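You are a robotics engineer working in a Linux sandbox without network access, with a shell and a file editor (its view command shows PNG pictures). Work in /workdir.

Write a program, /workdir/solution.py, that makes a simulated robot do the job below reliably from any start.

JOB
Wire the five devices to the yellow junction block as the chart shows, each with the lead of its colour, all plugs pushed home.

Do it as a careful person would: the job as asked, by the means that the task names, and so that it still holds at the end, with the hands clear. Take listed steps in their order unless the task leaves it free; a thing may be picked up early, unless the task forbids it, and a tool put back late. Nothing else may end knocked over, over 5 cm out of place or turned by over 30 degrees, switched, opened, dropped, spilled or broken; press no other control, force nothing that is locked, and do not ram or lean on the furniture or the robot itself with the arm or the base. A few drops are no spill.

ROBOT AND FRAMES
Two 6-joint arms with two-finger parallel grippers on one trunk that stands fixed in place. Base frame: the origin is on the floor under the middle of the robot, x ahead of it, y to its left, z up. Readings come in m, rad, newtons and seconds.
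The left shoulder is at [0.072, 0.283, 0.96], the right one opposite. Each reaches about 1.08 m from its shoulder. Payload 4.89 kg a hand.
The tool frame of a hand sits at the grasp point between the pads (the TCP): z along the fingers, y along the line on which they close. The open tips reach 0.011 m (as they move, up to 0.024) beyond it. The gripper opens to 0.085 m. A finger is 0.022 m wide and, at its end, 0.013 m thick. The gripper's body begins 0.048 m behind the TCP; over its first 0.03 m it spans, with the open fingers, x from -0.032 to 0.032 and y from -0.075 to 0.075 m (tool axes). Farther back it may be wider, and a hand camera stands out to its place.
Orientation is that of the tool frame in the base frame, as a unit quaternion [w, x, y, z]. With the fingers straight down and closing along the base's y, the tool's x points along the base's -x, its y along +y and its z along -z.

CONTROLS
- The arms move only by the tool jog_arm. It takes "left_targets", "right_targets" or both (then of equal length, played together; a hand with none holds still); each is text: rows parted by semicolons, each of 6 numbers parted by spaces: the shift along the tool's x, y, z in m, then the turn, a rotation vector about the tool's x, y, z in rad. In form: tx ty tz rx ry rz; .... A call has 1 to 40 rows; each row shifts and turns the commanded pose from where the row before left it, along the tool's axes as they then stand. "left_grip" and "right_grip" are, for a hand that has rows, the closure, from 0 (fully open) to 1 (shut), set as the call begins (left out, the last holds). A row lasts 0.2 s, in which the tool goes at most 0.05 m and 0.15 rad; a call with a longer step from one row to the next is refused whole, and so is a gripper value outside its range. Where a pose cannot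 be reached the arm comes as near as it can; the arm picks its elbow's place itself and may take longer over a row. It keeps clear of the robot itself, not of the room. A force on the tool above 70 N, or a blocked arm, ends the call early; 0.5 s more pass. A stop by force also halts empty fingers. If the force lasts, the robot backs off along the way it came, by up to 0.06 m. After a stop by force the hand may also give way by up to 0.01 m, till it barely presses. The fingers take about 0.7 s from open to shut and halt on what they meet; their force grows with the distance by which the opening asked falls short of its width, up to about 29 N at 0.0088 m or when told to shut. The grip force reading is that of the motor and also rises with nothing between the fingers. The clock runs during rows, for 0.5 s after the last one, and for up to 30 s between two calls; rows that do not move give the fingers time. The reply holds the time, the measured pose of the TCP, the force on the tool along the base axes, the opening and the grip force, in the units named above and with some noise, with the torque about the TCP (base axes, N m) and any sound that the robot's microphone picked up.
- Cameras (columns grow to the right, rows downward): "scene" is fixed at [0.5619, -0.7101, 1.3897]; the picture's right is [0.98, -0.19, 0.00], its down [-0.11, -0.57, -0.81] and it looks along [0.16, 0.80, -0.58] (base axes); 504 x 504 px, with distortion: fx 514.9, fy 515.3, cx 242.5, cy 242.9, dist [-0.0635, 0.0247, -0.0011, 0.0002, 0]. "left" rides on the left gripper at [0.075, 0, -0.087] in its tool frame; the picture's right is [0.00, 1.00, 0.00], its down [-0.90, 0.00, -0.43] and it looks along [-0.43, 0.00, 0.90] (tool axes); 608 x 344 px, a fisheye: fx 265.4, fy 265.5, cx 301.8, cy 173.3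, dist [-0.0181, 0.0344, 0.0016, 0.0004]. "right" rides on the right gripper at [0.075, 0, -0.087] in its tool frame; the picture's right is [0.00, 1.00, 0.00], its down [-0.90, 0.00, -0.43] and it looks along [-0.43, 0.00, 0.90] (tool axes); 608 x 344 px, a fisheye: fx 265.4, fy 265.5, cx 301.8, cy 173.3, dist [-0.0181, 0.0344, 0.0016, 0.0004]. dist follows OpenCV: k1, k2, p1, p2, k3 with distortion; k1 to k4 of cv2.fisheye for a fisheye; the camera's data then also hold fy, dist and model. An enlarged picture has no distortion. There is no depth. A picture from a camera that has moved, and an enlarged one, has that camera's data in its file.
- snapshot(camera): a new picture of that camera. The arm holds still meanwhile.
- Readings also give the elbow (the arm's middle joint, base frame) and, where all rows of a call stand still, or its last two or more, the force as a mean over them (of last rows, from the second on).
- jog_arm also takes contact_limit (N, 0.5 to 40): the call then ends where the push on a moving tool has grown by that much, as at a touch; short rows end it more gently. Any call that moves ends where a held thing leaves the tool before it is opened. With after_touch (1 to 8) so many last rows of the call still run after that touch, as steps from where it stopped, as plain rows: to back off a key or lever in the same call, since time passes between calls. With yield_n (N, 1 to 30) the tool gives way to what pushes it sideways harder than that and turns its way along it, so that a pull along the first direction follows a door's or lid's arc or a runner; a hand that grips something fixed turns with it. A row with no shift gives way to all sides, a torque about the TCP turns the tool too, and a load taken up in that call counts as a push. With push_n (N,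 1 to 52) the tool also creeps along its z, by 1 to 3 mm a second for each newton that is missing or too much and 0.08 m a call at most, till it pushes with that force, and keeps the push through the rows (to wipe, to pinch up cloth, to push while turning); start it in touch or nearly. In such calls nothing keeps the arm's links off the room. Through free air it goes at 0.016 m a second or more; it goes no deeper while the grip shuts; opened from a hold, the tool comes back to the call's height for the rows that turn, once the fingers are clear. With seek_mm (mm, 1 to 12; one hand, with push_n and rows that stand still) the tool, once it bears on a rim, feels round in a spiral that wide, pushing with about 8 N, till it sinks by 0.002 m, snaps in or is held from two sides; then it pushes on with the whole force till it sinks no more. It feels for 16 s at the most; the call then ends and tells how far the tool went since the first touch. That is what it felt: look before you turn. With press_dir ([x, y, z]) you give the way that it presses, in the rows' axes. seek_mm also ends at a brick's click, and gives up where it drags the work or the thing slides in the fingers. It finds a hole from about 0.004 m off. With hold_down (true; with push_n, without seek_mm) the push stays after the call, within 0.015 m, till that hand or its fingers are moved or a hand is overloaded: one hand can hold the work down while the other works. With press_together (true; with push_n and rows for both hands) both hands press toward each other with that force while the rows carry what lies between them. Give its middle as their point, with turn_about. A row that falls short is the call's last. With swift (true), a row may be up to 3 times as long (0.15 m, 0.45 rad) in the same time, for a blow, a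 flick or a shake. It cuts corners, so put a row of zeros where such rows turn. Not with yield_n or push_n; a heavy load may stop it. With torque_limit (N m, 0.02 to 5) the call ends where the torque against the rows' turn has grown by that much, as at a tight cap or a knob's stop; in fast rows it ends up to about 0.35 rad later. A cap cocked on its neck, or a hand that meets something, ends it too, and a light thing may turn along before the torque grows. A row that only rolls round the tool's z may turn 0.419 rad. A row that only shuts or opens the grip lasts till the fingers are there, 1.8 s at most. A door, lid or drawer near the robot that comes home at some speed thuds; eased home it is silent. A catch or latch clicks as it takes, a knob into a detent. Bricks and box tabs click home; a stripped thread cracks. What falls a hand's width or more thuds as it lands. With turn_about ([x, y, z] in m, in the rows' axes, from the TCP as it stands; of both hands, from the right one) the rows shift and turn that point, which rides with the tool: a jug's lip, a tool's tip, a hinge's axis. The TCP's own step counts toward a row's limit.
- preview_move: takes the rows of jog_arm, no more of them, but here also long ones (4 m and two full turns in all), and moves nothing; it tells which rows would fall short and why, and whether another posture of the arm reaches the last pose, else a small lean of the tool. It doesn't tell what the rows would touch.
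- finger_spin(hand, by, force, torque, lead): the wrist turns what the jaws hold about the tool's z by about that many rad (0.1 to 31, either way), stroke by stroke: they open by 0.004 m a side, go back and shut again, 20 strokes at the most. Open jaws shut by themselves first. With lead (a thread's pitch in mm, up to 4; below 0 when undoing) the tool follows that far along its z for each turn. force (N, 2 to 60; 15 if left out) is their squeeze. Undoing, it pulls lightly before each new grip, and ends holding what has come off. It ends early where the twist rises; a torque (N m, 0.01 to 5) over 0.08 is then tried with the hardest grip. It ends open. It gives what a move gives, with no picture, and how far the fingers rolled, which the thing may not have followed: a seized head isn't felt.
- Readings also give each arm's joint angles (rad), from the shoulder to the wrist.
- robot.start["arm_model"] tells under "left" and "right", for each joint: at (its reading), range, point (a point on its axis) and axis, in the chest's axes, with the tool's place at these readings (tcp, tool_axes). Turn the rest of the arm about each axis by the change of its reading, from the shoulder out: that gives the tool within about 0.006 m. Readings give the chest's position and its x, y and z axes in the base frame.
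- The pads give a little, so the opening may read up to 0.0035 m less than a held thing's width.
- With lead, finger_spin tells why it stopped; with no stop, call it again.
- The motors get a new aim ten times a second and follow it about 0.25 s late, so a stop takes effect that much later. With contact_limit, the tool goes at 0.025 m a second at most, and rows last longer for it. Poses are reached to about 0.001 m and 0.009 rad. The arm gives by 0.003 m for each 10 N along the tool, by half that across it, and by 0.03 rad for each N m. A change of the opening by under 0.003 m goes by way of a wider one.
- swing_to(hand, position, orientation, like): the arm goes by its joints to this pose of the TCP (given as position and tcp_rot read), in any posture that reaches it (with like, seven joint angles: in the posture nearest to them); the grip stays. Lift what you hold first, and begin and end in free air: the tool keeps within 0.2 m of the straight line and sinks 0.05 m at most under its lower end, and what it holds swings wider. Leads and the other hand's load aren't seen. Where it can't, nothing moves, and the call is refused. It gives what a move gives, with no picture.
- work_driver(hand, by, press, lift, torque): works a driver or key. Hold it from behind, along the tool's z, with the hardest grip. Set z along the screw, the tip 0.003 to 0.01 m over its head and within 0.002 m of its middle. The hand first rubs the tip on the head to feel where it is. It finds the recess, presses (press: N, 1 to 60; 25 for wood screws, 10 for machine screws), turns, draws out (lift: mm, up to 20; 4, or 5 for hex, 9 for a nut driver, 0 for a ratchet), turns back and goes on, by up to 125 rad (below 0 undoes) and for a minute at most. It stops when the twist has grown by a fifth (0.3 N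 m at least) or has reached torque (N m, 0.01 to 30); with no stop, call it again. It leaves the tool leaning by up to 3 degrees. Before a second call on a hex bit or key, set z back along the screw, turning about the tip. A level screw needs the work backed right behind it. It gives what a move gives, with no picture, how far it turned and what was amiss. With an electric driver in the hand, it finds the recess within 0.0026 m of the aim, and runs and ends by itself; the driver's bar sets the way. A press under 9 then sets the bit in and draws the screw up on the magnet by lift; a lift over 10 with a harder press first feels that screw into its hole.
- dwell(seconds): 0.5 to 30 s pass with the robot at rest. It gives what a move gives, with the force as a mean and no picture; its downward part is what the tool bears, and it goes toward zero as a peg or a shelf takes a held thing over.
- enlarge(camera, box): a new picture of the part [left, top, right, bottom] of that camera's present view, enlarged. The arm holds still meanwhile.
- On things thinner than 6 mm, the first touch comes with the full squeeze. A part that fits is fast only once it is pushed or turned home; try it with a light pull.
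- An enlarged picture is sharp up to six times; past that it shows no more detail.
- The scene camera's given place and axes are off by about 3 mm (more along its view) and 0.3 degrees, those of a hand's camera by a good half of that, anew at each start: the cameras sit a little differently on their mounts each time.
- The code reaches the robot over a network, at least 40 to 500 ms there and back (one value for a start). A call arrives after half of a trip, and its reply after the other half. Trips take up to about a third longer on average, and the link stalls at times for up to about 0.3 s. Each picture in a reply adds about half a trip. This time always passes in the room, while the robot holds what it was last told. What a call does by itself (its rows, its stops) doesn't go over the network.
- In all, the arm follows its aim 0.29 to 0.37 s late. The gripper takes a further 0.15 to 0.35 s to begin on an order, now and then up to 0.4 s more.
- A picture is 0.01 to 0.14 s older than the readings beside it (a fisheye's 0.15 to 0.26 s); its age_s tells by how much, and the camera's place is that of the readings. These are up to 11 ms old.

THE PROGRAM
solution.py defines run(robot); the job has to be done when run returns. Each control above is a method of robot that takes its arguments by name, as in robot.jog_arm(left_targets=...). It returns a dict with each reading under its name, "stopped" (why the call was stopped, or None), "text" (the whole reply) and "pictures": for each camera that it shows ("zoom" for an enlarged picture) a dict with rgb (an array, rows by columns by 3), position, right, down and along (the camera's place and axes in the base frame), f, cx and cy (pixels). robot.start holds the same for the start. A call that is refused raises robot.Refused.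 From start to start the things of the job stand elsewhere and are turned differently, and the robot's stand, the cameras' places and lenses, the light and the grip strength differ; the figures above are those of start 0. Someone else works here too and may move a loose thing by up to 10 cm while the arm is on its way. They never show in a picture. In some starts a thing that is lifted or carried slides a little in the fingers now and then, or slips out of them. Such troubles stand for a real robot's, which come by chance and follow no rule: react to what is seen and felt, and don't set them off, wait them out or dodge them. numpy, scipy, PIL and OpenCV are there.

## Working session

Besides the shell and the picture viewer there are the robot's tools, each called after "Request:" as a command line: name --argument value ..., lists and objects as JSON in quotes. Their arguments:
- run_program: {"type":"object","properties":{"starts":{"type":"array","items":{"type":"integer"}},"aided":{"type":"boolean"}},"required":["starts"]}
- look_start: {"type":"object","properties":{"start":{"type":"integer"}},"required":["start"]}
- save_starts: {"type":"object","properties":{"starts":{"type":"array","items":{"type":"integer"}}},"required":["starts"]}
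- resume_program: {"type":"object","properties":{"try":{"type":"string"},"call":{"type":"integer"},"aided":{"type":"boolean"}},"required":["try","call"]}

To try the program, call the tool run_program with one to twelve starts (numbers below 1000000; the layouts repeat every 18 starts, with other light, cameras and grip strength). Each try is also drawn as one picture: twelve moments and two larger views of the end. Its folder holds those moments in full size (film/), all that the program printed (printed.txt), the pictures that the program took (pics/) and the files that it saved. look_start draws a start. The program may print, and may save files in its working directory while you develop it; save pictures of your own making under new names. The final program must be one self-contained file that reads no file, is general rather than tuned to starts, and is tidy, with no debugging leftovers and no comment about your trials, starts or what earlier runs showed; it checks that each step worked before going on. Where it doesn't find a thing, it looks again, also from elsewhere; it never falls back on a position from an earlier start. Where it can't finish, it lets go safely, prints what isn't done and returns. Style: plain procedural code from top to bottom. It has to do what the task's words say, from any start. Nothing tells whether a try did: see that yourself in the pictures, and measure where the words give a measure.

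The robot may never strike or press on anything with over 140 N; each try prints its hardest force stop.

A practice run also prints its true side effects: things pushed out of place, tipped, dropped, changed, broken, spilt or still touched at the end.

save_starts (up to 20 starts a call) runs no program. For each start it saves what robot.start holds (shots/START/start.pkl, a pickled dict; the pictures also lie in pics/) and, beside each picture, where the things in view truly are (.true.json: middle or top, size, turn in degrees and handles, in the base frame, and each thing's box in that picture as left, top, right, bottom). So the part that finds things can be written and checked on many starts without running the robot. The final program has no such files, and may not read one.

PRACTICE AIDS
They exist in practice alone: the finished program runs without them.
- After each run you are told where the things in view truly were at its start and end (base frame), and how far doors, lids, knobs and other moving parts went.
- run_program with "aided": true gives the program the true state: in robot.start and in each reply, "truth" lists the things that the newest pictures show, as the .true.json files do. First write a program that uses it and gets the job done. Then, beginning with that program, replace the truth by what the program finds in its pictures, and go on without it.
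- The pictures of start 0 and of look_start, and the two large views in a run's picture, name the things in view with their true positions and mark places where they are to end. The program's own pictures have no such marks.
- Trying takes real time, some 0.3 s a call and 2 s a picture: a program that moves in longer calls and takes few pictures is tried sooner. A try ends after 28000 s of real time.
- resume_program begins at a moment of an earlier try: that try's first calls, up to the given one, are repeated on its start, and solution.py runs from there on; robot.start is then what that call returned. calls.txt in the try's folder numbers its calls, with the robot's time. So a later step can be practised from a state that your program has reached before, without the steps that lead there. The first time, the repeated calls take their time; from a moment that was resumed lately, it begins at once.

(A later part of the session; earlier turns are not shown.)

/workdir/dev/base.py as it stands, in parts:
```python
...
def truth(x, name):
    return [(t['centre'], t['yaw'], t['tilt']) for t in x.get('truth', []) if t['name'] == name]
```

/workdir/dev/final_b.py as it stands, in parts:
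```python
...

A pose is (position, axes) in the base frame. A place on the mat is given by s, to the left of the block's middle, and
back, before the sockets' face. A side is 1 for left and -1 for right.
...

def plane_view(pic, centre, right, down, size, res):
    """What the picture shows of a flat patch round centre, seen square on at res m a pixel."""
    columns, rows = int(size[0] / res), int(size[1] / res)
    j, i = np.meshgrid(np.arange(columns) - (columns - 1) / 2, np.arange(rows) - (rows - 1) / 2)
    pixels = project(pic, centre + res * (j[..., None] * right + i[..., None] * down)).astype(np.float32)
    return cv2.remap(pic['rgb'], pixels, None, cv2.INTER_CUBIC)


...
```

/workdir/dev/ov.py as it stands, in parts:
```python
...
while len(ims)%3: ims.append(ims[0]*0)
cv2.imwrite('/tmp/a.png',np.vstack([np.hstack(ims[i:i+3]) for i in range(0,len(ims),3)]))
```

```bash
cd /workdir && cp dev/final_b.py solution.py && md5sum solution.py && cat dev/press.py dev/end.py | head -80; python3 - <<'E'
import json,glob,collections
import numpy as np
H=collections.Counter(); odd=[]
for f in sorted(glob.glob('/workdir/runs/*/truth.jsonl')):
    last={}
    for line in open(f):
        try: row=json.loads(line)
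        except: continue
        n,name,kw,T=row[:4]
        for t in T:
            if t['name'].endswith('plug') and 0.776<t['centre'][2]<0.789:
                x=t['centre'][0]
                x0=0.824 if x<0.83 else 0.874
                if -0.0085<x-x0<0.001:
                    key=(t['name'],round(t['centre'][1]/0.02))
                    st=(round((x-x0)*1000),round((t['centre'][2]-0.785)*1000),t.get('tilt'))
                    if last.get(key)!=st[:2]:
                        H[st[:2]]+=1
                        if st[1]<=-2: odd.append((f.split('/')[3],n,t['name'],t['centre'],t['yaw'],t.get('tilt')))
                    last[key]=st[:2]
for k in sorted(H): print(k,H[k])
for o in odd[:60]: print(o)
E
```

```text
0961bdd098cf1ad041232108e7f0e77d  solution.py
import sys,glob,re,numpy as np
E=[];F=[];Z=[];W=[]
for d in sorted(sum([glob.glob('/workdir/runs/%s_*'%a) for a in sys.argv[1:]],[])):
    L=open(d+'/log.txt').read().split('\n'); seat={}; name=None
    P=lambda l:np.array(re.search(r'\[([^\]]*)\] F',l).group(1).split(),float)
    G=lambda l:np.array(eval(re.search(r'F (\[[^\]]*\])',l).group(1)))
    for i,l in enumerate(L):
        if l.startswith('>>> join'): name=' '.join(l.split()[4:])
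        if 'seek_mm' in l and name: seat[name]=P(l)
        if l.startswith('>>>   press'):
            name=None; n=' '.join(l.split()[2:]); R=[m for m in L[i+1:i+6] if m.startswith('  #') and ' w ' in m]
            E.append((P(R[0])-seat[n])*1000); F.append(G(R[1])); Z.append(seat[n][2]); W.append(float(R[1].split(' w ')[1].split()[0]))
E=np.array(E);F=np.array(F)
np.set_printoptions(precision=1,suppress=True,linewidth=200)
print(len(E),'mean',E.mean(0),'sd',E.std(0),'max',np.abs(E).max(0)); print('F sd',F.std(0),'max',np.abs(F).max(0)); print('z',np.percentile(np.array(Z)*1000,[0,10,50,90,100])); print(np.percentile(np.array(W)*1000,[0,2,10,50,90,100]))
print(np.sort(np.abs(F[:,1]))[-20:])
"""end.py prefix : gap (mm) of each seated plug over time"""
exec(open('/workdir/dev/lib.py').read())
for run in [r for r in RUNS if r.startswith(sys.argv[1])]:
    job,S=fake_job(run); H={}
    for n,t,f,T,last in S:
        for p in T:
            c=np.array(p['centre'])
            if p['name'].endswith('plug') and abs(c[2]-0.785)<0.003 and job.middle[0]-c[0]<0.025:
                k=p['name'][0]+'%+.3f'%(round((c[1]-job.middle[1])/0.005)*0.005); g=round((job.middle[0]-0.016-c[0])*1000)
                H.setdefault(k,[])
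                if not H[k] or H[k][-1][1]!=g: H[k].append((int(t),g))
    print(run,{k:v for k,v in H.items() if any(g for t,g in v)})
(-6, -1) 1
(-5, -5) 1
(-5, -4) 1
(-5, -3) 1
(-4, -2) 1
(-4, -1) 1
(-4, 3) 1
(-3, -3) 1
(-3, -2) 3
(-3, -1) 1
(-3, 0) 1
(-3, 3) 1
(-2, -3) 2
(-2, -2) 2
(-2, -1) 1
(-2, 0) 3
(-2, 1) 2
(-2, 2) 1
(-1, -3) 1
(-1, -2) 1
(-1, -1) 2
(-1, 0) 35
(-1, 1) 44
(-1, 2) 5
(0, -1) 5
(0, 0) 290
(0, 1) 88
('012_start49', 224, 'white plug', [0.823, 0.11, 0.782], -91.0, 97)
('012_start49', 253, 'white plug', [0.822, 0.108, 0.783], -87.0, 95)
('012_start49', 263, 'white plug', [0.822, 0.109, 0.782], -89.0, 97)
('012_start49', 284, 'white plug', [0.822, 0.11, 0.782], -91.0, 97)
('012_start49', 296, 'white plug', [0.821, 0.111, 0.783], -93.0, 95)
('012_start49', 305, 'white plug', [0.821, 0.11, 0.782], -91.0, 97)
('012_start49', 317, 'white plug', [0.821, 0.109, 0.783], -88.0, 95)
('016_start85', 114, 'white plug', [0.822, 0.11, 0.783], -93.0, 95)
('016_start85', 123, 'white plug', [0.821, 0.11, 0.783], -93.0, 95)
('016_start85', 141, 'white plug', [0.82, 0.111, 0.783], -92.0, 95)
('016_start85', 150, 'white plug', [0.819, 0.112, 0.782], -94.0, 97)
('016_start85', 158, 'white plug', [0.819, 0.111, 0.78], -94.0, 101)
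('016_start85', 168, 'white plug', [0.819, 0.111, 0.781], -93.0, 99)
('020_start95', 184, 'blue plug', [0.873, -0.18, 0.783], -92.0, 95)
```

```bash
cd /workdir && for spec in "012_start49 205 232" "016_start85 95 120" "020_start95 165 192"; do set -- $spec; echo "=== $1"; awk -v a=$2 -v b=$3 '{ if (match($0,/^  #[0-9]+/)) { n=substr($0,4,RLENGTH-3)+0 } if (n>=a && n<=b) print }' runs/$1/log.txt | cut -c1-300; done; grep -h -o "heard[^.]*\." runs/*/log.txt | sed 's/[0-9.]\+ s/N s/g' | sort | uniq -c | sort -rn | head -20
```

```text
=== 012_start49
  #205 561.3 l [0.7185 0.2012 0.8261] F [0.7, 0.6, 0.9] w 0.013 contact_limit  
  #206 568.9 l [0.7885 0.2521 0.8048] F [0.1, -0.3, -0.3] w 0.013 contact_limit  
held slide [ 2.9  0.3 -1.3] pitch 0.7 err [ 2.   1.4 -1.8] tilt 90 score 0.61
marks [([0.5, -1.3], 0.49), ([-10.8, -7.1], 0.13)]
  #208 572.2 l [0.7993 0.2508 0.8041] F [0.4, 1.0, -0.4] w 0.013 contact_limit  
  #209 577.2 l [0.816  0.2507 0.8051] F [-0.4, -1.4, 1.2] w 0.013 seek_mm stopped in row 3 (left hand): it sank and bears again, or is held from two sides; the commanded pose is now the measured one the left tool went since the first touch: [0.007, -0.0002, 0.0003] heard: snap stopped in row 3 (left
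gap 1.8 score 0.58
  #211 580.6 l [0.816  0.2507 0.8051] F [-0.1, -1.2, 0.2] w 0.0251  
  #212 584.0 l [0.8049 0.2506 0.8567] F [0.5, 0.1, -0.1] w 0.0251 contact_limit  

t=587 red {'r': ['0.182/0.050/50 s0.88'], 'y': ['-0.218/0.071/-9 s0.89', '-0.307/0.083/-9 s0.86'], 'g': ['0.348/0.101/0 s0.90', '0.424/0.083/0 s0.88'], 'w': [], 'b': []}
>>> join red 0.18 port 1
look red 0.184/0.050/44 s0.93 err 3.3 1.8 -6.8 yaw -11 tilt 64
sites [(10, 0.0), (40, 0.036), (65, 0.041), (96, 0.046), (125, 0.051), (149, 0.056), (146, 0.061), (118, 0.066), (93, 0.071), (78, 0.076), (59, 0.081), (77, 0.086)]
  #218 596.6 l [0.7846 0.1417 0.8464] F [0.1, 0.2, 0.6] w 0.0251  
last 0.189/0.048/38 s0.91 err 4.8 6.6 -6.8 yaw -17 tilt 64
height 9.9 miss 0.3
  #220 601.5 l [0.7841 0.1449 0.7793] F [0.3, 0.7, 0.4] w 0.0251 contact_limit stopped in row 5 (left hand): the force on the tool changed by as much as was asked; the commanded pose now lies on the row's line, as far along as th stopped in row 5 (left hand): the force on the tool changed by as much
  #221 603.4 l [0.7841 0.1448 0.7794] F [0.6, 0.4, 0.5] w 0.0251  
  #222 607.8 l [0.7704 0.1297 0.8579] F [-0.2, 0.1, -0.6] w 0.0251 contact_limit  
>>>   no hold

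t=611 red {'r': ['0.180/0.045/41 s0.89'], 'y': ['-0.217/0.071/-7 s0.89', '-0.307/0.083/-8 s0.89'], 'g': ['0.348/0.100/0 s0.87', '0.424/0.082/2 s0.76'], 'w': [], 'b': []}
>>> join red 0.18 port 1
look red 0.180/0.047/43 s0.93 err 2.5 3.2 -5.8 yaw -5 tilt 68
sites [(64, 0.0), (71, 0.036), (98, 0.041), (125, 0.046), (149, 0.051), (145, 0.056), (114, 0.061), (94, 0.066), (82, 0.071), (59, 0.076), (73, 0.081), (91, 0.086)]
  #228 619.4 l [0.7271 0.0919 0.8458] F [-0.4, -0.1, 1.3] w 0.0132  
  #229 623.8 l [0.7289 0.0921 0.7711] F [0.5, 0.5, 2.1] w 0.0132 contact_limit stopped in row 6 (left hand): the force on the tool changed by as much as was asked; the commanded pose now lies on the row's line, as far along as th stopped in row 6 (left hand): the force on the tool changed by as much
  #230 625.6 l [0.7288 0.0921 0.7712] F [1.5, 0.2, 1.7] w 0.0132  
  #231 630.4 l [0.7082 0.0813 0.8573] F [-0.3, 0.6, -0.7] w 0.0132 contact_limit  
>>>   no hold

t=634 red {'r': ['0.180/0.035/23 s0.84 err 9.9 6.9 -5.8 yaw -23 tilt 71'], 'y': ['-0.218/0.071/-9 s0.84', '-0.308/0.084/-12 s0.73'], 'g': ['0.347/0.100/0 s0.89', '0.423/0.082/0 s0.89'], 'w': [], 'b': []}
>>> join red 0.18 port 1
look red 0.175/0.043/38 s0.93 err 2.2 1.8 -5.8 yaw -8 tilt 71
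sites [(21, 0.0), (60, 0.036), (86, 0.041), (113, 0.046), (136, 0.051), (141, 0.056), (118, 0.061), (137, 0.066), (132, 0.071), (108, 0.076), (112, 0.081), (131, 0.086)]
=== 016_start85
  #95 305.2 l [0.7235 0.0565 0.7683] F [-0.4, 0.6, 0.5] w 0.0254 contact_limit  
  #96 307.8 l [0.7236 0.0567 0.7685] F [-0.7, 0.6, 0.8] w 0.0135  
  #97 311.5 l [0.7217 0.0551 0.8265] F [-0.1, 0.5, -0.6] w 0.0135 contact_limit  
  #98 318.9 l [0.7831 0.1097 0.807 ] F [1.0, -0.3, -0.8] w 0.0135 contact_limit  
held slide [0.1 0.5 0.2] pitch 0.8 err [-2.1  0.2  1.4] tilt 90 score 0.43
marks [([1.9, 1.1], 0.61), ([-11.0, -6.7], 0.23)]
  #100 322.7 l [0.7937 0.1104 0.8085] F [0.2, 0.5, -0.5] w 0.0135 contact_limit  
  #101 332.3 l [0.8135 0.1103 0.8098] F [-0.6, -0.4, 0.6] w 0.0127 seek_mm stopped in row 3 (left hand): it sank and bears again, or is held from two sides; the commanded pose is now the measured one the left tool went since the first touch: [0.0065, -0.0002, 0.0008] heard: snap stopped in row 3 (le
  #102 334.6 l [0.8135 0.1103 0.8098] F [0.5, -0.1, 0.1] w 0.0249  
  #103 338.0 l [0.802  0.1092 0.8575] F [-0.4, 0.4, 0.5] w 0.0249 contact_limit  

t=341 white {'r': ['0.266/0.099/-12 s0.89', '0.198/0.134/2 s0.79'], 'y': ['-0.214/0.075/-8 s0.88', '-0.303/0.087/-8 s0.87'], 'g': ['0.365/0.162/-25 s0.90', '0.446/0.083/-21 s0.87'], 'w': ['0.076/0.040/-69 s0.81'], 'b': []}
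>>> join white 0.08 port 4
look white 0.078/0.044/-69 s0.90 err -3.5 -0.0 0.7 yaw 0 tilt 90
sites [(115, 0.0), (84, 0.036), (78, 0.041), (72, 0.046), (67, 0.051), (61, 0.056), (50, 0.061), (86, 0.066), (130, 0.071), (168, 0.076), (203, 0.081), (205, 0.086)]
  #109 351.3 l [0.771  0.1078 0.8455] F [-0.3, -0.3, -0.6] w 0.014  
  #110 354.9 l [0.7712 0.1095 0.7945] F [-0.4, 0.1, 1.9] w 0.014 contact_limit stopped in row 4 (left hand): the force on the tool changed by as much as was asked; the commanded pose now lies on the row's line, as far along as th stopped in row 4 (left hand): the force on the tool changed by as much
  #111 356.7 l [0.7712 0.1095 0.7947] F [-0.5, -0.5, 2.3] w 0.014  
  #112 360.6 l [0.765  0.1233 0.8579] F [0.2, -0.1, -1.0] w 0.014 contact_limit  
>>>   no hold

t=364 white {'r': ['0.267/0.100/-12 s0.91', '0.198/0.135/3 s0.81'], 'y': ['-0.215/0.075/-8 s0.89', '-0.304/0.087/-8 s0.88'], 'g': ['0.366/0.163/-25 s0.87', '0.447/0.085/-19 s0.72'], 'w': ['0.077/0.041/-70 s0.84'], 'b': []}
>>> join white 0.08 port 4
look white 0.078/0.043/-70 s0.88 err -2.2 -0.8 0.7 yaw -0 tilt 90
sites [(118, 0.0), (88, 0.036), (80, 0.041), (73, 0.046), (78, 0.051), (71, 0.056), (113, 0.061), (165, 0.066), (204, 0.071), (188, 0.076), (191, 0.081), (155, 0.086)]
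  #118 374.1 l [0.7719 0.1034 0.8458] F [-0.1, 0.9, 0.0] w 0.0143  
  #119 377.7 l [0.7749 0.105  0.7939] F [0.7, -0.1, 2.0] w 0.0143 contact_limit stopped in row 4 (left hand): the force on the tool changed by as much as was asked; the commanded pose now lies on the row's line, as far along as th stopped in row 4 (left hand): the force on the tool changed by as muc
  #120 379.6 l [0.773  0.1033 0.7943] F [0.3, 0.6, 1.8] w 0.0143  
=== 020_start95
  #165 466.7 l [0.7953 0.389  0.7675] F [0.3, 0.2, 0.4] w 0.0129  
  #166 470.1 l [0.795  0.3886 0.8274] F [1.1, -0.5, -0.5] w 0.0129 contact_limit  
  #167 491.0 l [ 0.8341 -0.0343  0.8071] F [-0.6, 0.0, -1.2] w 0.0129 contact_limit  
held slide [0.5 0.3 1.9] pitch 3.0 err [-0.5 -0.1  1.3] tilt 90 score 0.43
marks [([1.2, 0.8], 0.64), ([-8.7, -13.3], 0.42)]
  #169 494.0 l [ 0.8462 -0.0335  0.8069] F [0.2, 0.4, -0.5] w 0.0129 contact_limit  
  #170 498.9 l [ 0.8643 -0.0347  0.8079] F [-1.1, 0.5, 0.0] w 0.0129 seek_mm stopped in row 3 (left hand): it sank and bears again, or is held from two sides; the commanded pose is now the measured one the left tool went since the first touch: [0.0067, -0.0002, 0.0] heard: snap stopped in row 3 (lef
  #171 500.9 l [ 0.8643 -0.0347  0.8079] F [-0.5, 0.1, 0.7] w 0.0249  
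  #172 504.1 l [ 0.8533 -0.0362  0.8574] F [0.4, -0.3, -0.2] w 0.0249 contact_limit  

t=508 yellow {'r': [], 'y': ['-0.196/0.049/-8 s0.85', '-0.286/0.061/-8 s0.86'], 'g': [], 'w': [], 'b': []}
>>> join yellow -0.20 air sensor
look yellow -0.196/0.047/-8 s0.92 err -1.7 1.2 0.8 yaw -1 tilt 90
sites [(-15, 0.0)]
  #178 514.5 r [ 0.8313 -0.2283  0.8472] F [-0.3, -0.2, -0.4] w 0.0246  
last -0.196/0.043/-7 s0.88 err 2.6 0.5 0.8 yaw -0 tilt 90
height 10.7 miss 0.2
  #180 519.2 r [ 0.8304 -0.229   0.767 ] F [0.1, 0.2, 1.6] w 0.0246 contact_limit  
  #181 521.4 r [ 0.8307 -0.2275  0.7667] F [-0.7, 0.0, -0.1] w 0.0133  
  #182 524.9 r [ 0.8317 -0.2303  0.8274] F [0.3, -0.3, -0.1] w 0.0125 contact_limit  
  #183 527.1 r [ 0.8327 -0.2495  0.8031] F [0.4, 0.1, -0.8] w 0.0125 contact_limit  
held slide [1.3 2.1 2.4] pitch 0.9 err [-1.9  1.7  1.6] tilt 90 score 0.50
marks [([1.1, 2.3], 0.61), ([-9.4, -8.8], 0.26)]
  #185 530.0 r [ 0.8457 -0.2505  0.804 ] F [0.2, -0.3, -0.4] w 0.0125 contact_limit  
  #186 534.7 r [ 0.862  -0.2503  0.8049] F [-2.8, 0.3, 1.8] w 0.0125 seek_mm stopped in row 3 (right hand): it sank and bears again, or is held from two sides; the commanded pose is now the measured one the right tool went since the first touch: [0.0069, 0.0002, 0.0003] heard: snap stopped in row 3 
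  #187 536.8 r [ 0.862  -0.2503  0.8048] F [0.9, -0.6, -0.7] w 0.0249  
  #188 540.0 r [ 0.851  -0.2512  0.8597] F [-0.1, 0.0, -0.6] w 0.0249 contact_limit  

t=543 yellow {'r': [], 'y': ['-0.290/0.059/-4 s0.87'], 'g': [], 'w': [], 'b': []}
>>> join yellow -0.29 port 2
look yellow -0.287/0.060/-3 s0.92 err -1.9 0.2 -0.2 yaw 1 tilt 90
sites [(-15, 0.0)]
```

```bash
cd /workdir && grep -n "pop" runs/*/log.txt | cut -c1-330 | head -40; python3 - <<'E'
import json
for run,y in (('020_start95',-0.18),('012_start49',0.11),('016_start85',0.11)):
    last=None
    for line in open('/workdir/runs/%s/truth.jsonl'%run):
        n,name,kw,T=json.loads(line)[:4]
        for t in T:
            if t['name'].endswith('plug') and abs(t['centre'][1]-y)<0.006 and t['centre'][2]>0.775 and t['centre'][0]>0.81:
                s=(t['centre'],t['yaw'],t['tilt'])
                if s!=last: print(run,n,t['name'],*s)
                last=s
E
```

```text
runs/009_start8/log.txt:60:pull t=157.5 pos [0.8076 0.0542 0.8066] err [ 0.  -1.5  0. ] rerr [-1. -4.  6.] F [0.03, 1.12, 2.38] M [0.02, -0.08, 0.06] w 0.013 37.4  ['heard: pop']
runs/016_start85/log.txt:294:  #277 849.2 l [0.7922 0.1102 0.8086] F [-1.0, 0.2, 0.5] w 0.013 contact_limit  heard: pop
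runs/018_start4/log.txt:167:  #168 533.7 r [ 0.7836 -0.1728  0.7974] F [-0.3, -0.2, 0.4] w 0.0128 contact_limit  heard: pop
runs/018_start4/log.txt:303:  #291 885.1 l [0.788  0.08   0.7982] F [0.9, 0.3, 1.0] w 0.0128 contact_limit  heard: pop
runs/018_start4/log.txt:385:  #367 1127.4 r [ 0.7851 -0.3475  0.7997] F [0.1, 0.9, -1.5] w 0.0125 contact_limit  heard: pop
runs/019_start4/log.txt:183:  #183 606.6 l [0.7888 0.0102 0.7976] F [-0.2, 0.4, -0.6] w 0.013 contact_limit  heard: pop
runs/019_start4/log.txt:302:  #291 917.0 l [0.7857 0.0812 0.7997] F [-0.6, 0.6, 0.6] w 0.013 contact_limit  heard: pop
runs/019_start4/log.txt:384:  #367 1155.5 r [ 0.7857 -0.3518  0.7983] F [-0.2, -0.5, -0.1] w 0.013 contact_limit  heard: pop
runs/020_start102/log.txt:378:  #355 1125.4 r [0.8333 0.0511 0.8019] F [-0.9, 0.0, 0.3] w 0.0141 contact_limit  heard: pop
020_start95 56 blue plug [0.842, -0.179, 0.784] -90.0 90
020_start95 62 blue plug [0.874, -0.18, 0.785] -89.0 89
020_start95 184 blue plug [0.873, -0.18, 0.783] -92.0 95
020_start95 200 blue plug [0.873, -0.18, 0.783] -92.0 94
012_start49 176 white plug [0.824, 0.11, 0.784] -91.0 92
012_start49 190 white plug [0.824, 0.11, 0.784] -90.0 92
012_start49 224 white plug [0.823, 0.11, 0.782] -91.0 97
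012_start49 243 white plug [0.823, 0.108, 0.785] -85.0 91
012_start49 253 white plug [0.822, 0.108, 0.783] -87.0 95
012_start49 263 white plug [0.822, 0.109, 0.782] -89.0 97
012_start49 272 white plug [0.822, 0.109, 0.782] -90.0 97
012_start49 284 white plug [0.822, 0.11, 0.782] -91.0 97
012_start49 296 white plug [0.821, 0.111, 0.783] -93.0 95
012_start49 305 white plug [0.821, 0.11, 0.782] -91.0 97
012_start49 317 white plug [0.821, 0.109, 0.783] -88.0 95
012_start49 327 white plug [0.82, 0.109, 0.784] -89.0 93
012_start49 431 white plug [0.824, 0.11, 0.784] -91.0 93
016_start85 105 white plug [0.824, 0.11, 0.786] -89.0 88
016_start85 114 white plug [0.822, 0.11, 0.783] -93.0 95
016_start85 123 white plug [0.821, 0.11, 0.783] -93.0 95
016_start85 132 white plug [0.821, 0.111, 0.784] -94.0 93
016_start85 141 white plug [0.82, 0.111, 0.783] -92.0 95
016_start85 150 white plug [0.819, 0.112, 0.782] -94.0 97
016_start85 158 white plug [0.819, 0.111, 0.78] -94.0 101
016_start85 168 white plug [0.819, 0.111, 0.781] -93.0 99
016_start85 174 white plug [0.819, 0.11, 0.781] -93.0 99
016_start85 218 white plug [0.818, 0.112, 0.784] -95.0 93
016_start85 276 white plug [0.819, 0.11, 0.776] -94.0 110
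016_start85 300 white plug [0.823, 0.11, 0.786] -89.0 88
016_start85 312 white plug [0.823, 0.11, 0.786] -90.0 88
016_start85 328 white plug [0.823, 0.11, 0.785] -90.0 89
```

```bash
cd /workdir && python3 - <<'E'
import glob
for d in sorted(glob.glob('runs/02[0-6]_*')):
    L=[l.split() for l in open(d+'/calls.txt') if l[0].isdigit()]
    last=max(i for i,l in enumerate(L) if l[3] in('enlarge','snapshot'))
    t=[float(l[1]) for l in L[last:]]
    dt=[round(b-a,1) for a,b in zip(t,t[1:])]
    long=sum(x>12 for x in dt)
    print(d.split('/')[1],len(dt),'long pushes',long, '' if len(dt)==65 and long==10 else dt)
E
```

```text
020_start101 65 long pushes 10 
020_start102 65 long pushes 10 
020_start106 66 long pushes 10 [2.4, 4.5, 1.7, 3.1, 4.3, 4.1, 1.9, 17.3, 2.3, 3.1, 1.7, 4.1, 1.9, 17.3, 2.4, 3.1, 1.5, 4.1, 1.8, 17.3, 2.4, 3.1, 1.1, 1.5, 4.1, 1.9, 17.3, 2.4, 3.1, 1.5, 4.1, 1.9, 17.2, 2.4, 3.1, 3.1, 4.1, 2.1, 17.3, 2.3, 3.1, 1.5, 4.1, 1.9, 17.3, 2.1, 3.2, 1.5, 4.1, 1.9, 17.3, 2.3, 3.0, 1.5, 4.1, 1.9, 17.3, 2.3, 3.0, 1.7, 4.2, 1.9, 17.3, 2.3, 3.1, 3.9]
020_start107 66 long pushes 10 [2.6, 4.4, 2.0, 3.0, 4.6, 4.1, 2.1, 17.3, 2.3, 3.0, 1.7, 4.0, 2.0, 17.6, 2.4, 3.0, 1.5, 4.1, 2.1, 17.3, 2.3, 3.1, 1.5, 4.1, 2.1, 17.4, 2.3, 3.1, 1.5, 4.1, 2.1, 17.3, 2.3, 3.1, 3.5, 4.1, 2.1, 17.5, 2.3, 3.1, 1.5, 4.1, 2.0, 17.4, 2.3, 3.0, 1.1, 1.5, 4.2, 2.3, 17.3, 2.4, 3.3, 1.5, 4.1, 2.1, 17.3, 2.3, 3.0, 1.7, 4.1, 2.2, 17.2, 2.4, 3.0, 4.4]
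020_start95 65 long pushes 10 
020_start97 65 long pushes 10 
021_start104 66 long pushes 10 [3.2, 5.5, 2.2, 3.4, 5.1, 4.3, 2.4, 17.7, 2.6, 3.6, 2.3, 4.2, 2.4, 17.7, 2.6, 3.4, 1.9, 4.4, 2.4, 17.6, 2.7, 3.4, 1.5, 1.8, 4.4, 2.5, 17.6, 2.6, 3.6, 4.0, 4.4, 2.4, 17.6, 2.7, 3.4, 1.9, 4.4, 2.2, 15.9, 2.2, 3.5, 1.8, 4.5, 2.3, 17.7, 2.6, 3.7, 1.8, 4.5, 2.4, 17.6, 2.5, 3.5, 2.0, 4.4, 2.4, 17.6, 2.6, 3.4, 1.9, 4.6, 2.4, 17.6, 2.7, 3.4, 4.3]
021_start90 65 long pushes 10 
021_start93 65 long pushes 9 [2.4, 4.6, 1.9, 3.0, 4.7, 4.2, 1.9, 17.3, 2.1, 3.2, 1.9, 4.1, 2.1, 17.4, 2.4, 3.1, 1.5, 4.1, 1.9, 17.3, 2.3, 3.2, 1.5, 4.0, 2.1, 17.3, 2.3, 3.2, 3.5, 4.0, 1.9, 17.6, 2.3, 3.3, 1.5, 4.1, 2.1, 17.3, 2.1, 3.1, 1.5, 4.0, 1.9, 17.5, 2.3, 3.2, 1.5, 4.1, 1.9, 10.3, 1.9, 3.2, 1.7, 4.0, 1.9, 17.3, 2.3, 3.1, 1.5, 4.1, 2.0, 17.3, 2.3, 3.1, 3.7]
021_start96 65 long pushes 10 
021_start98 67 long pushes 10 [2.5, 4.2, 1.9, 3.1, 4.3, 4.1, 2.0, 17.3, 2.7, 3.3, 1.7, 4.1, 2.2, 17.3, 2.3, 3.3, 1.5, 4.2, 1.9, 17.3, 2.3, 3.3, 1.1, 1.6, 4.1, 1.9, 17.3, 2.4, 3.2, 1.1, 1.6, 4.0, 1.9, 17.3, 2.3, 3.3, 3.3, 4.0, 1.9, 17.4, 2.3, 3.2, 1.5, 4.1, 1.9, 17.3, 2.4, 3.1, 1.6, 4.1, 2.1, 17.3, 2.6, 3.1, 1.5, 4.1, 2.2, 17.3, 2.1, 3.2, 1.7, 4.2, 1.9, 17.3, 2.4, 3.1, 4.4]
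021_start99 65 long pushes 10 
022_start1026 65 long pushes 10 
022_start1153 66 long pushes 10 [3.3, 4.9, 2.4, 3.5, 4.9, 4.6, 2.5, 17.9, 2.8, 3.5, 2.1, 4.5, 2.3, 17.7, 3.0, 3.5, 2.1, 4.4, 2.5, 17.8, 2.8, 3.7, 1.9, 4.7, 2.3, 17.8, 2.8, 3.7, 1.5, 2.0, 4.7, 2.4, 17.7, 2.7, 3.7, 4.0, 4.6, 2.5, 17.8, 2.7, 3.7, 1.9, 4.5, 2.4, 17.7, 3.2, 3.6, 2.0, 4.6, 2.4, 17.8, 2.7, 3.6, 1.9, 4.6, 2.5, 17.8, 2.9, 3.7, 2.1, 4.4, 2.3, 17.8, 2.9, 3.7, 4.6]
022_start1280 66 long pushes 11 [2.7, 12.6, 2.1, 3.1, 4.9, 4.2, 2.3, 17.4, 2.5, 3.3, 2.1, 4.1, 2.0, 17.5, 2.5, 3.3, 1.2, 1.7, 4.2, 2.1, 17.4, 2.3, 3.3, 1.7, 4.2, 2.1, 17.5, 2.5, 3.3, 3.7, 4.2, 2.3, 17.5, 2.5, 3.3, 1.7, 4.3, 2.1, 17.5, 2.5, 3.3, 1.7, 4.3, 2.3, 17.4, 2.5, 3.4, 1.7, 4.3, 2.1, 17.4, 2.5, 3.4, 1.9, 4.4, 2.0, 17.5, 2.5, 3.4, 1.6, 4.4, 2.1, 17.4, 2.5, 3.4, 3.8]
022_start1407 65 long pushes 9 [2.7, 4.2, 1.8, 3.1, 4.8, 4.2, 2.0, 9.0, 2.0, 3.3, 1.9, 4.2, 1.9, 17.4, 2.2, 3.3, 1.6, 4.1, 2.0, 17.3, 2.4, 3.3, 1.5, 4.0, 2.2, 17.4, 2.4, 3.2, 3.5, 4.3, 2.2, 17.3, 2.4, 3.3, 1.6, 4.1, 2.2, 17.4, 2.2, 3.2, 1.5, 4.2, 1.9, 17.6, 2.4, 3.2, 1.6, 4.1, 2.0, 17.3, 2.4, 3.2, 1.8, 4.0, 2.0, 17.4, 2.4, 3.1, 1.6, 4.1, 2.0, 17.4, 2.4, 3.2, 3.8]
022_start1534 66 long pushes 10 [2.8, 4.1, 1.9, 3.0, 4.7, 4.2, 1.9, 17.3, 2.2, 3.1, 1.9, 4.1, 2.1, 17.4, 2.7, 3.3, 1.5, 4.2, 2.2, 18.3, 2.4, 3.2, 1.7, 4.2, 1.9, 17.4, 2.3, 3.2, 3.5, 4.0, 2.0, 17.3, 2.1, 3.2, 1.5, 4.1, 2.1, 17.3, 2.3, 3.2, 1.5, 4.2, 1.9, 17.4, 2.1, 3.2, 1.6, 4.2, 1.9, 17.3, 2.3, 3.2, 1.8, 4.1, 2.1, 13.5, 1.9, 3.3, 1.6, 4.1, 1.9, 17.5, 2.3, 3.4, 1.1, 3.7]
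022_start1661 65 long pushes 10 
022_start1788 65 long pushes 10 
022_start1915 65 long pushes 10 
022_start2042 66 long pushes 10 [2.5, 4.5, 2.0, 3.1, 4.4, 4.2, 2.6, 17.4, 2.4, 3.3, 1.8, 4.2, 2.0, 17.4, 2.4, 3.3, 1.6, 4.2, 2.0, 17.4, 2.4, 3.3, 1.5, 4.1, 1.9, 17.4, 2.5, 3.2, 1.5, 4.3, 2.0, 17.6, 2.4, 3.3, 1.2, 3.4, 4.1, 2.0, 17.6, 2.4, 3.1, 1.6, 4.2, 2.4, 17.3, 2.5, 3.2, 1.6, 4.1, 2.0, 17.4, 2.4, 3.3, 1.5, 4.2, 2.2, 17.4, 2.4, 3.3, 1.8, 4.2, 2.0, 17.3, 2.4, 3.3, 4.2]
023_start2169 65 long pushes 9 [2.9, 5.3, 2.0, 3.1, 4.5, 4.1, 2.1, 17.4, 2.4, 3.2, 2.1, 4.1, 2.2, 17.3, 2.4, 3.3, 1.7, 4.2, 2.1, 17.4, 2.2, 3.2, 1.6, 4.2, 1.9, 17.4, 2.4, 3.3, 3.3, 4.2, 2.0, 17.4, 2.3, 3.2, 1.6, 4.1, 1.9, 17.4, 2.4, 3.2, 1.6, 4.2, 1.9, 17.4, 2.4, 3.3, 1.5, 4.1, 2.2, 17.4, 2.4, 3.1, 1.8, 4.2, 2.0, 11.1, 1.9, 3.3, 1.5, 4.2, 2.0, 17.3, 2.4, 3.2, 4.0]
023_start2296 65 long pushes 10 
023_start2423 66 long pushes 9 [3.3, 6.8, 2.3, 3.4, 4.7, 4.3, 2.5, 17.7, 2.7, 3.5, 2.1, 4.3, 2.5, 17.6, 2.7, 3.4, 1.9, 4.5, 2.3, 17.7, 2.5, 3.6, 1.9, 4.4, 2.3, 17.7, 2.7, 3.5, 1.9, 4.5, 2.5, 17.7, 2.7, 3.5, 3.5, 4.6, 2.3, 11.0, 2.1, 3.6, 1.9, 4.5, 2.5, 17.6, 2.8, 3.5, 1.9, 4.4, 2.3, 17.7, 2.7, 3.5, 1.9, 4.5, 2.3, 17.7, 2.7, 3.6, 1.5, 2.1, 4.5, 2.5, 17.7, 2.5, 3.7, 4.2]
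023_start2550 66 long pushes 10 [2.8, 4.7, 2.1, 3.1, 4.8, 4.1, 2.5, 17.4, 2.4, 3.3, 1.8, 4.3, 2.0, 17.5, 2.4, 3.3, 1.7, 4.3, 2.0, 17.4, 2.5, 3.3, 1.6, 4.2, 2.2, 17.5, 2.4, 3.3, 1.6, 4.2, 2.1, 17.4, 2.4, 3.3, 3.6, 4.4, 2.0, 17.4, 2.5, 3.4, 1.6, 4.1, 2.2, 17.4, 2.5, 3.3, 1.3, 1.6, 4.3, 2.0, 17.4, 2.4, 3.3, 1.6, 4.3, 2.2, 17.5, 2.4, 3.4, 1.8, 4.0, 2.0, 17.5, 2.4, 3.3, 4.5]
023_start2677 65 long pushes 10 
023_start2804 65 long pushes 10 
023_start2931 65 long pushes 10 
023_start3058 66 long pushes 10 [2.7, 4.2, 2.0, 3.1, 4.3, 4.2, 2.1, 17.4, 2.1, 3.2, 1.1, 1.8, 4.1, 1.9, 17.6, 2.4, 3.2, 1.5, 4.1, 2.2, 17.5, 2.4, 3.2, 1.5, 4.1, 2.2, 17.3, 2.4, 3.2, 1.5, 4.2, 2.0, 17.3, 2.3, 3.5, 3.1, 4.1, 2.4, 17.3, 2.4, 3.1, 1.5, 4.1, 2.2, 17.3, 2.4, 3.2, 1.6, 4.1, 2.2, 17.3, 2.3, 3.2, 1.6, 4.0, 2.0, 17.3, 2.4, 3.2, 1.7, 4.1, 2.0, 17.3, 2.4, 3.1, 4.0]
023_start3185 65 long pushes 10 
024_start102 65 long pushes 10 
024_start1915 67 long pushes 10 [2.5, 4.6, 2.0, 3.2, 4.4, 4.4, 2.0, 17.4, 2.4, 3.3, 1.2, 1.3, 1.8, 4.2, 2.2, 17.4, 2.5, 3.3, 1.6, 4.3, 2.0, 17.4, 2.5, 3.2, 1.7, 4.2, 2.1, 17.7, 2.4, 3.4, 1.6, 4.2, 2.0, 17.5, 2.4, 3.2, 3.5, 4.3, 2.0, 17.4, 2.5, 3.4, 1.6, 4.3, 2.0, 17.4, 2.4, 3.3, 1.6, 4.2, 2.0, 17.4, 2.3, 3.3, 1.6, 4.2, 2.0, 17.5, 2.4, 3.3, 1.8, 4.2, 2.0, 17.5, 2.5, 3.2, 4.2]
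024_start2931 65 long pushes 10 
024_start90 65 long pushes 10 
025_start3600 66 long pushes 10 [2.9, 7.1, 2.1, 3.6, 4.9, 4.4, 2.4, 17.8, 2.7, 3.5, 2.1, 4.5, 2.3, 17.7, 2.6, 3.8, 2.0, 4.7, 2.4, 17.8, 2.8, 3.6, 1.9, 4.4, 2.5, 17.8, 2.7, 3.7, 2.0, 4.7, 2.3, 18.3, 2.8, 3.7, 1.6, 3.5, 4.6, 2.6, 17.7, 2.8, 3.5, 2.0, 4.7, 2.4, 17.9, 2.9, 3.6, 1.9, 4.6, 2.4, 17.7, 2.6, 3.7, 2.0, 4.5, 2.6, 17.8, 2.8, 3.6, 2.1, 4.8, 2.4, 17.8, 2.6, 3.8, 4.5]
025_start3727 65 long pushes 10 
025_start3854 66 long pushes 10 [2.4, 4.5, 1.9, 3.2, 4.7, 4.1, 2.1, 17.4, 2.4, 3.1, 1.9, 4.1, 2.1, 17.3, 2.8, 3.2, 1.1, 1.6, 4.1, 2.0, 17.5, 2.3, 3.3, 1.5, 4.1, 2.0, 17.3, 2.2, 3.2, 3.6, 4.1, 1.9, 17.4, 2.4, 3.3, 1.5, 4.2, 1.9, 17.4, 2.3, 3.3, 1.5, 4.2, 2.0, 17.3, 2.4, 3.3, 1.5, 4.2, 2.1, 17.4, 2.3, 3.3, 1.8, 4.1, 1.9, 17.6, 2.3, 3.2, 1.6, 4.0, 2.1, 17.4, 2.3, 3.3, 3.7]
025_start3981 67 long pushes 9 [2.5, 4.4, 2.1, 3.1, 4.8, 4.2, 2.2, 17.5, 2.4, 3.2, 2.0, 4.2, 2.0, 17.5, 2.4, 3.3, 1.6, 4.3, 2.0, 17.5, 2.4, 3.3, 1.7, 4.3, 2.0, 17.4, 2.5, 3.2, 1.2, 3.7, 4.2, 2.3, 16.1, 2.0, 3.3, 1.7, 4.1, 2.1, 17.4, 2.5, 3.3, 1.6, 4.2, 2.1, 11.1, 2.1, 3.4, 1.6, 4.3, 2.0, 17.5, 2.4, 3.3, 1.3, 1.8, 4.2, 2.1, 17.4, 2.5, 3.3, 1.7, 4.2, 2.1, 17.4, 2.5, 3.3, 3.8]
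025_start4108 66 long pushes 10 [3.0, 5.0, 2.1, 3.3, 5.0, 4.4, 2.3, 17.6, 2.5, 3.6, 2.1, 4.3, 2.3, 17.5, 2.6, 3.4, 1.4, 1.7, 4.4, 2.1, 17.5, 2.5, 3.4, 1.7, 4.3, 2.1, 17.7, 2.6, 3.5, 3.8, 4.4, 2.1, 17.5, 2.8, 3.3, 1.7, 4.3, 2.2, 17.6, 2.6, 3.4, 1.7, 4.3, 2.1, 17.7, 2.6, 3.4, 1.8, 4.2, 2.1, 17.6, 2.7, 3.4, 2.0, 4.2, 2.2, 17.6, 2.6, 3.4, 1.7, 4.3, 2.2, 17.5, 2.5, 3.3, 4.1]
025_start4235 65 long pushes 10 
025_start4362 65 long pushes 10 
025_start4489 65 long pushes 9 [2.5, 5.2, 1.8, 3.3, 4.4, 4.2, 2.0, 17.6, 2.4, 3.3, 1.8, 4.2, 2.1, 17.4, 2.5, 3.3, 1.6, 4.3, 2.2, 17.3, 2.5, 3.3, 1.6, 4.2, 2.4, 17.5, 2.8, 3.3, 1.7, 4.2, 2.0, 17.4, 2.5, 3.3, 3.5, 4.3, 2.2, 17.5, 2.5, 3.6, 1.7, 4.1, 2.0, 17.5, 2.5, 3.3, 1.6, 4.3, 2.0, 17.5, 2.3, 3.3, 1.7, 4.2, 2.0, 17.5, 2.4, 3.4, 1.9, 4.3, 2.2, 11.3, 2.1, 3.3, 4.3]
025_start4616 65 long pushes 10 
026_start4743 65 long pushes 10 
026_start4870 66 long pushes 10 [2.2, 5.1, 2.0, 3.1, 4.4, 4.2, 2.0, 17.4, 2.4, 3.3, 1.8, 4.2, 2.0, 17.4, 2.2, 3.2, 1.6, 4.1, 2.2, 17.3, 2.4, 3.3, 1.1, 1.6, 4.2, 2.0, 17.4, 2.8, 3.2, 1.6, 4.2, 2.2, 17.4, 2.4, 3.3, 3.2, 4.2, 2.0, 17.4, 2.8, 3.3, 1.6, 4.2, 1.9, 17.4, 2.4, 3.3, 1.6, 4.3, 2.0, 17.6, 2.2, 3.3, 1.6, 4.3, 2.0, 17.4, 2.4, 3.2, 1.8, 4.1, 2.0, 17.4, 2.4, 3.2, 4.2]
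026_start4997 66 long pushes 10 [2.2, 4.5, 2.0, 3.3, 4.4, 4.4, 2.0, 17.5, 2.4, 3.6, 1.9, 4.2, 2.0, 17.4, 2.5, 3.2, 1.6, 4.2, 2.2, 17.4, 2.4, 3.4, 1.6, 4.2, 2.2, 17.4, 2.5, 3.3, 1.6, 4.3, 2.2, 17.4, 2.6, 3.4, 3.2, 4.2, 2.1, 17.4, 2.2, 3.3, 1.6, 4.2, 2.3, 17.4, 2.4, 3.3, 1.3, 1.6, 4.3, 2.0, 17.5, 2.5, 3.4, 1.6, 4.1, 2.2, 17.5, 2.2, 3.3, 1.8, 4.1, 2.1, 17.5, 2.7, 3.1, 4.1]
026_start5124 65 long pushes 10 
026_start5251 65 long pushes 9 [2.1, 4.5, 2.0, 3.1, 4.4, 4.1, 1.9, 17.4, 2.4, 3.3, 1.8, 4.1, 2.0, 8.6, 1.9, 3.2, 1.5, 4.2, 2.0, 17.4, 2.3, 3.3, 1.6, 4.1, 2.0, 17.3, 2.8, 3.3, 1.5, 4.1, 2.0, 17.4, 2.3, 3.3, 3.3, 4.3, 1.9, 17.4, 2.4, 3.2, 1.6, 4.2, 1.9, 17.4, 2.3, 3.2, 1.6, 4.2, 2.0, 17.3, 2.4, 3.4, 1.5, 4.2, 1.9, 17.4, 2.3, 3.3, 1.8, 4.2, 2.1, 17.5, 2.1, 3.3, 4.0]
026_start5378 65 long pushes 10 
026_start5505 66 long pushes 10 [2.3, 4.9, 2.0, 3.1, 4.6, 4.2, 2.0, 17.4, 2.4, 3.3, 1.7, 4.2, 2.0, 17.3, 2.5, 3.1, 1.6, 4.2, 2.2, 17.4, 2.4, 3.2, 1.7, 4.3, 2.0, 17.4, 2.5, 3.2, 1.2, 1.5, 4.3, 2.2, 17.4, 2.4, 3.2, 3.6, 4.2, 2.2, 17.4, 2.4, 3.2, 1.6, 4.2, 2.0, 17.4, 2.4, 3.5, 1.6, 4.1, 2.2, 17.4, 2.4, 3.2, 1.6, 4.2, 2.0, 17.4, 2.4, 3.2, 1.8, 4.2, 2.2, 17.4, 2.2, 3.5, 4.3]
026_start5632 63 long pushes 9 [2.8, 5.0, 2.1, 3.5, 4.5, 4.6, 2.3, 17.8, 2.7, 3.6, 1.9, 4.6, 1.9, 3.4, 2.0, 4.4, 2.5, 17.7, 2.6, 3.5, 2.0, 4.4, 2.3, 17.8, 2.8, 3.6, 3.5, 4.6, 2.5, 17.8, 2.7, 3.7, 1.9, 4.5, 2.3, 17.8, 2.8, 3.6, 1.9, 4.5, 2.4, 17.7, 2.8, 3.5, 1.9, 4.6, 2.3, 17.8, 2.7, 3.7, 1.9, 4.7, 2.3, 17.8, 2.7, 3.6, 2.0, 4.5, 2.4, 17.7, 2.8, 3.7, 4.4]
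026_start5759 65 long pushes 10 
```

```bash
cd /workdir && cat src/*.py | grep -n "DEV" | cut -c1-200; python3 - <<'E'
import glob,re
for d in sorted(glob.glob('runs/0[12]*_*')):
    try: L=open(d+'/log.txt').read().split('\n')
    except: continue
    for i,l in enumerate(L):
        if l.startswith('>>>   press'):
            R=[m for m in L[i+1:i+5] if m.startswith('  #')]
            if R and 'stopped' in R[0] and 'contact_limit' in R[0]:
                print(d,l); print('\n'.join(m[:170] for m in R))
E
```

```text
229:    LOG('housings', [int(d[0].mean()) for d in devices])  # DEV
610:        LOG('table', round(job.table, 4), round(felt, 4), job.reply['left_force'], job.reply['stopped'])  # DEV
723:    LOG('sites', [(int(s[0]), round(s[1], 3)) for s in sites])  # DEV
748:    LOG('last', last and CHECK(job, last))  # DEV
753:    LOG('height %.1f miss %.1f' % (height * 1000, miss * 1000))  # DEV
790:    LOG('look', plug.colour, seen and CHECK(job, seen))  # DEV
796:    hold.colour = plug.colour  # DEV
866:    LOG('held', CHECK_HELD(job, hold, centre, axis), 'score %.2f' % score)  # DEV
878:    LOG('marks', [(np.round((m - socket) * 1000, 1)[1:].tolist(), round(float(s), 2)) for m, s in marks[:2]])  # DEV
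930:    SAY('  unplug', name)  # DEV
943:    SAY('  press', name)  # DEV
968:    SAY('start over', name, '%.2f' % s)  # DEV
1069:    SAY('park', plug.colour, '%.2f>%.2f' % (to_left(job, plug.centre), s))  # DEV
1081:    SAY('join', plug.colour, '%.2f' % to_left(job, plug.centre), name)  # DEV
1088:        SAY('  relay', hold.behind, hold.backward, holds(job, hold))  # DEV
1106:    LOG('\nt=%.0f' % job.reply['time'], colour, {c[0]: [CHECK(job, p, True) for p in v] for c, v in loose.items()})  # DEV
1117:        SAY('  not seen', colour)  # DEV
1125:    LOG('order', order)  # DEV
1129:        SAY('  no hold') if not got_hold else None  # DEV
1136:    robot = SPY(robot)  # DEV
```

```bash
cd /workdir && awk '/>>>   press/{p=1} p' runs/024_start1915/log.txt | head -24 | cut -c1-330; echo; awk '/>>>   press/{p=1} p' runs/021_start98/log.txt | grep -n stopped | grep -v seek_mm | cut -c1-330; sed -n 135,165p runs/026_start5632/calls.txt | tr '\n' ';'; ls runs/026_start5632/pics | grep png | tr '\n' ' '; cat dev/at.py
```

```text
>>>   press port 3
  #206 629.0 l [ 0.8684 -0.0359  0.7999] F [-0.4, 0.2, 0.1] w 0.0252 contact_limit  
  #207 631.0 l [ 0.8673 -0.0352  0.8018] F [-0.7, 3.0, 0.3] w 0.0134  
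  #208 648.4 l [ 0.8665 -0.0345  0.8022] F [-5.7, -8.1, -4.6] w 0.0129 seek_mm  the left tool went since the first touch: [0.0003, 0.0009, 0.0004]
  #209 650.8 l [ 0.8664 -0.0346  0.8021] F [0.0, 0.1, -0.2] w 0.0254  
  #210 654.1 l [ 0.8588 -0.0295  0.8624] F [-1.4, 0.0, 0.9] w 0.0254 contact_limit  
  #211 655.3 l [ 0.8579 -0.0311  0.8616] F [-0.2, 0.6, 0.0] w 0.0254 contact_limit  
  #212 656.6 l [ 0.8562 -0.0321  0.8601] F [0.3, 0.6, 0.4] w 0.0254 contact_limit  
>>>   press port 1
  #214 662.6 l [0.8659 0.0436 0.8012] F [0.2, 1.1, 0.0] w 0.0254 contact_limit  
  #215 664.8 l [0.8658 0.0438 0.8011] F [-0.5, 1.2, 0.2] w 0.013  
  #216 682.2 l [0.8667 0.0449 0.8021] F [-6.6, -4.4, 0.0] w 0.0128 seek_mm  the left tool went since the first touch: [0.0001, 0.0011, 0.0]
  #217 684.7 l [0.8666 0.0448 0.802 ] F [-0.2, -0.1, 0.0] w 0.0253  
  #218 688.0 l [0.8555 0.0498 0.8575] F [0.4, 0.8, -0.5] w 0.0253 contact_limit  
>>>   press buzzer
  #220 693.9 l [0.8637 0.1095 0.8025] F [0.0, 0.6, 0.9] w 0.0253 contact_limit  
  #221 695.9 l [0.8636 0.1094 0.8026] F [-0.3, -0.3, -0.6] w 0.0132  
  #222 713.3 l [0.8638 0.1092 0.8028] F [-9.0, -1.2, 0.4] w 0.0125 seek_mm  the left tool went since the first touch: [0.0001, -0.0001, 0.0]
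  #223 715.8 l [0.8637 0.1092 0.8027] F [0.1, -1.1, 0.0] w 0.0247  
  #224 719.0 l [0.8543 0.1099 0.8576] F [0.0, 0.7, -0.4] w 0.0247 contact_limit  
>>>   press stop valve
  #226 724.9 l [0.8615 0.1785 0.8012] F [0.6, 0.0, -0.3] w 0.0247 contact_limit  
  #227 727.0 l [0.8614 0.179  0.8012] F [-0.7, 2.6, -0.5] w 0.0131  
  #228 744.7 l [0.862  0.1802 0.8014] F [-5.5, 5.3, 0.3] w 0.0129 seek_mm  the left tool went since the first touch: [0.0001, 0.0005, 0.0]

135 493.6 s jog_arm;136 505.7 s jog_arm;137 507.8 s jog_arm;138 509.6 s jog_arm;139 510.1 s enlarge;140 512.9 s jog_arm;141 532.1 s jog_arm;142 534.2 s jog_arm;143 535.9 s jog_arm;144 536.3 s enlarge;145 539.1 s jog_arm;146 547.7 s jog_arm;147 549.9 s jog_arm;148 558.0 s jog_arm;149 560.4 s jog_arm;150 565.4 s jog_arm;151 569.0 s jog_arm;152 569.4 s snapshot;153 570.2 s snapshot;154 574.3 s jog_arm;155 574.7 s enlarge;156 579.6 s jog_arm;157 580.0 s enlarge;158 584.9 s jog_arm;159 587.2 s jog_arm;160 590.9 s jog_arm;161 593.9 s jog_arm;162 594.4 s enlarge;163 597.1 s jog_arm;164 602.0 s jog_arm;165 604.3 s jog_arm;000_left.png 000_right.png 000_scene.png 002_left.png 003_right.png 006_left.png 009_right.png 011_left.png 012_right.png 021_left.png 022_right.png 025_zoom.png 028_zoom.png 044_left.png 045_right.png 048_zoom.png 050_zoom.png 064_left.png 065_right.png 068_zoom.png 070_zoom.png 084_left.png 085_right.png 087_zoom.png 090_zoom.png 096_zoom.png 103_left.png 104_right.png 106_zoom.png 109_zoom.png 121_left.png 122_right.png 124_zoom.png 127_zoom.png 132_zoom.png 139_left.png 140_right.png 142_zoom.png 145_zoom.png 150_zoom.png 157_left.png 158_right.png 160_zoom.png 162_zoom.png 168_zoom.png 174_zoom.png 180_zoom.png 189_left.png 190_right.png 192_zoom.png 194_zoom.png 199_zoom.png 206_left.png 207_right.png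 209_zoom.png 211_zoom.png 217_zoom.png 223_left.png 224_right.png 226_zoom.png 229_zoom.png 234_zoom.png 241_left.png 242_right.png 244_zoom.png 246_zoom.png 251_zoom.png 258_left.png 259_right.png 261_zoom.png 263_zoom.png 269_zoom.png 274_zoom.png 280_zoom.png 288_left.png 289_right.png 291_zoom.png 293_zoom.png 299_zoom.png 305_left.png 306_right.png 308_zoom.png 310_zoom.png 316_zoom.png 322_left.png 323_right.png 325_zoom.png 327_zoom.png 333_zoom.png """at.py run t0 t1 out [kinds] : sheet of the pictures taken between two times"""
import sys,glob,os,json,cv2,numpy as np
def pictures(run):
    d='/workdir/runs/'+run
    calls=[l.split() for l in open(d+'/calls.txt')]
    shots=[(int(c[0]),float(c[1])) for c in calls if len(c)>3 and c[3] in('snapshot','enlarge')]
    fs=sorted([f for f in glob.glob(d+'/pics/*.png') if not os.path.basename(f).startswith('000')],key=lambda f:int(os.path.basename(f).split('_')[0]))
    return [(n,t,f) for (n,t),f in zip(shots,fs)],len(shots),len(fs)
if __name__=='__main__':
    P,a,b=pictures(sys.argv[1]); print(a,b)
    kinds=sys.argv[5].split(',') if len(sys.argv)>5 else ['left','right','zoom']
    ims=[]
    for n,t,f in P:
        if float(sys.argv[2])<=t<=float(sys.argv[3]) and any(k in f.split('/')[-1] for k in kinds):
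            im=cv2.imread(f); s=min(608/im.shape[1],344/im.shape[0]); im=cv2.resize(im,None,fx=s,fy=s,interpolation=cv2.INTER_AREA)
            cv2.putText(im,'%s #%d t%.0f'%(os.path.basename(f)[:-4],n,t),(3,15),0,0.5,(0,255,255),1); ims.append(im)
    rows=[[]]
    for im in ims:
        if sum(i.shape[1] for i in rows[-1])+im.shape[1]>1830: rows.append([])
        rows[-1].append(im)
    out=np.zeros((344*len(rows),1830,3),np.uint8)
    for r,row in enumerate(rows):
        x=0
        for im in row: out[r*344:r*344+im.shape[0],x:x+im.shape[1]]=im[:344]; x+=im.shape[1]
    cv2.imwrite(sys.argv[4],out); print(out.shape)
```

```bash
cd /workdir && python3 - <<'E'
import cv2,numpy as np,json
d='runs/026_start5632/pics/'
def L(n,h=420):
    im=cv2.imread(d+n+'.png'); return cv2.resize(im,None,fx=h/im.shape[0],fy=h/im.shape[0],interpolation=cv2.INTER_AREA)
a=np.hstack([L(n) for n in ('168_zoom','174_zoom','180_zoom','199_zoom')])
src=open('dev/final_b.py').read(); G={}; exec(src,G)
ims=[]
for n in ('206_left','241_left','305_left','322_left'):
    pic=json.load(open(d+n+'.json')); pic['rgb']=cv2.imread(d+n+'.png')
    for k in ('position','right','down','along'): pic[k]=np.array(pic[k])
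    v=G['plane_view'](pic,np.array([0.80,0.12,0.785]),np.array([0,-1.,0]),np.array([-1.,0,0]),(0.168,0.168),0.0004)
    cv2.putText(v,n,(4,16),0,0.5,(0,255,255),1); ims.append(cv2.resize(v,(420,420)))
b=np.hstack(ims); w=min(a.shape[1],b.shape[1])
cv2.imwrite('/tmp/a.png',np.vstack([a[:,:w],b[:,:w]]))
E
```

```text
(no output)
```

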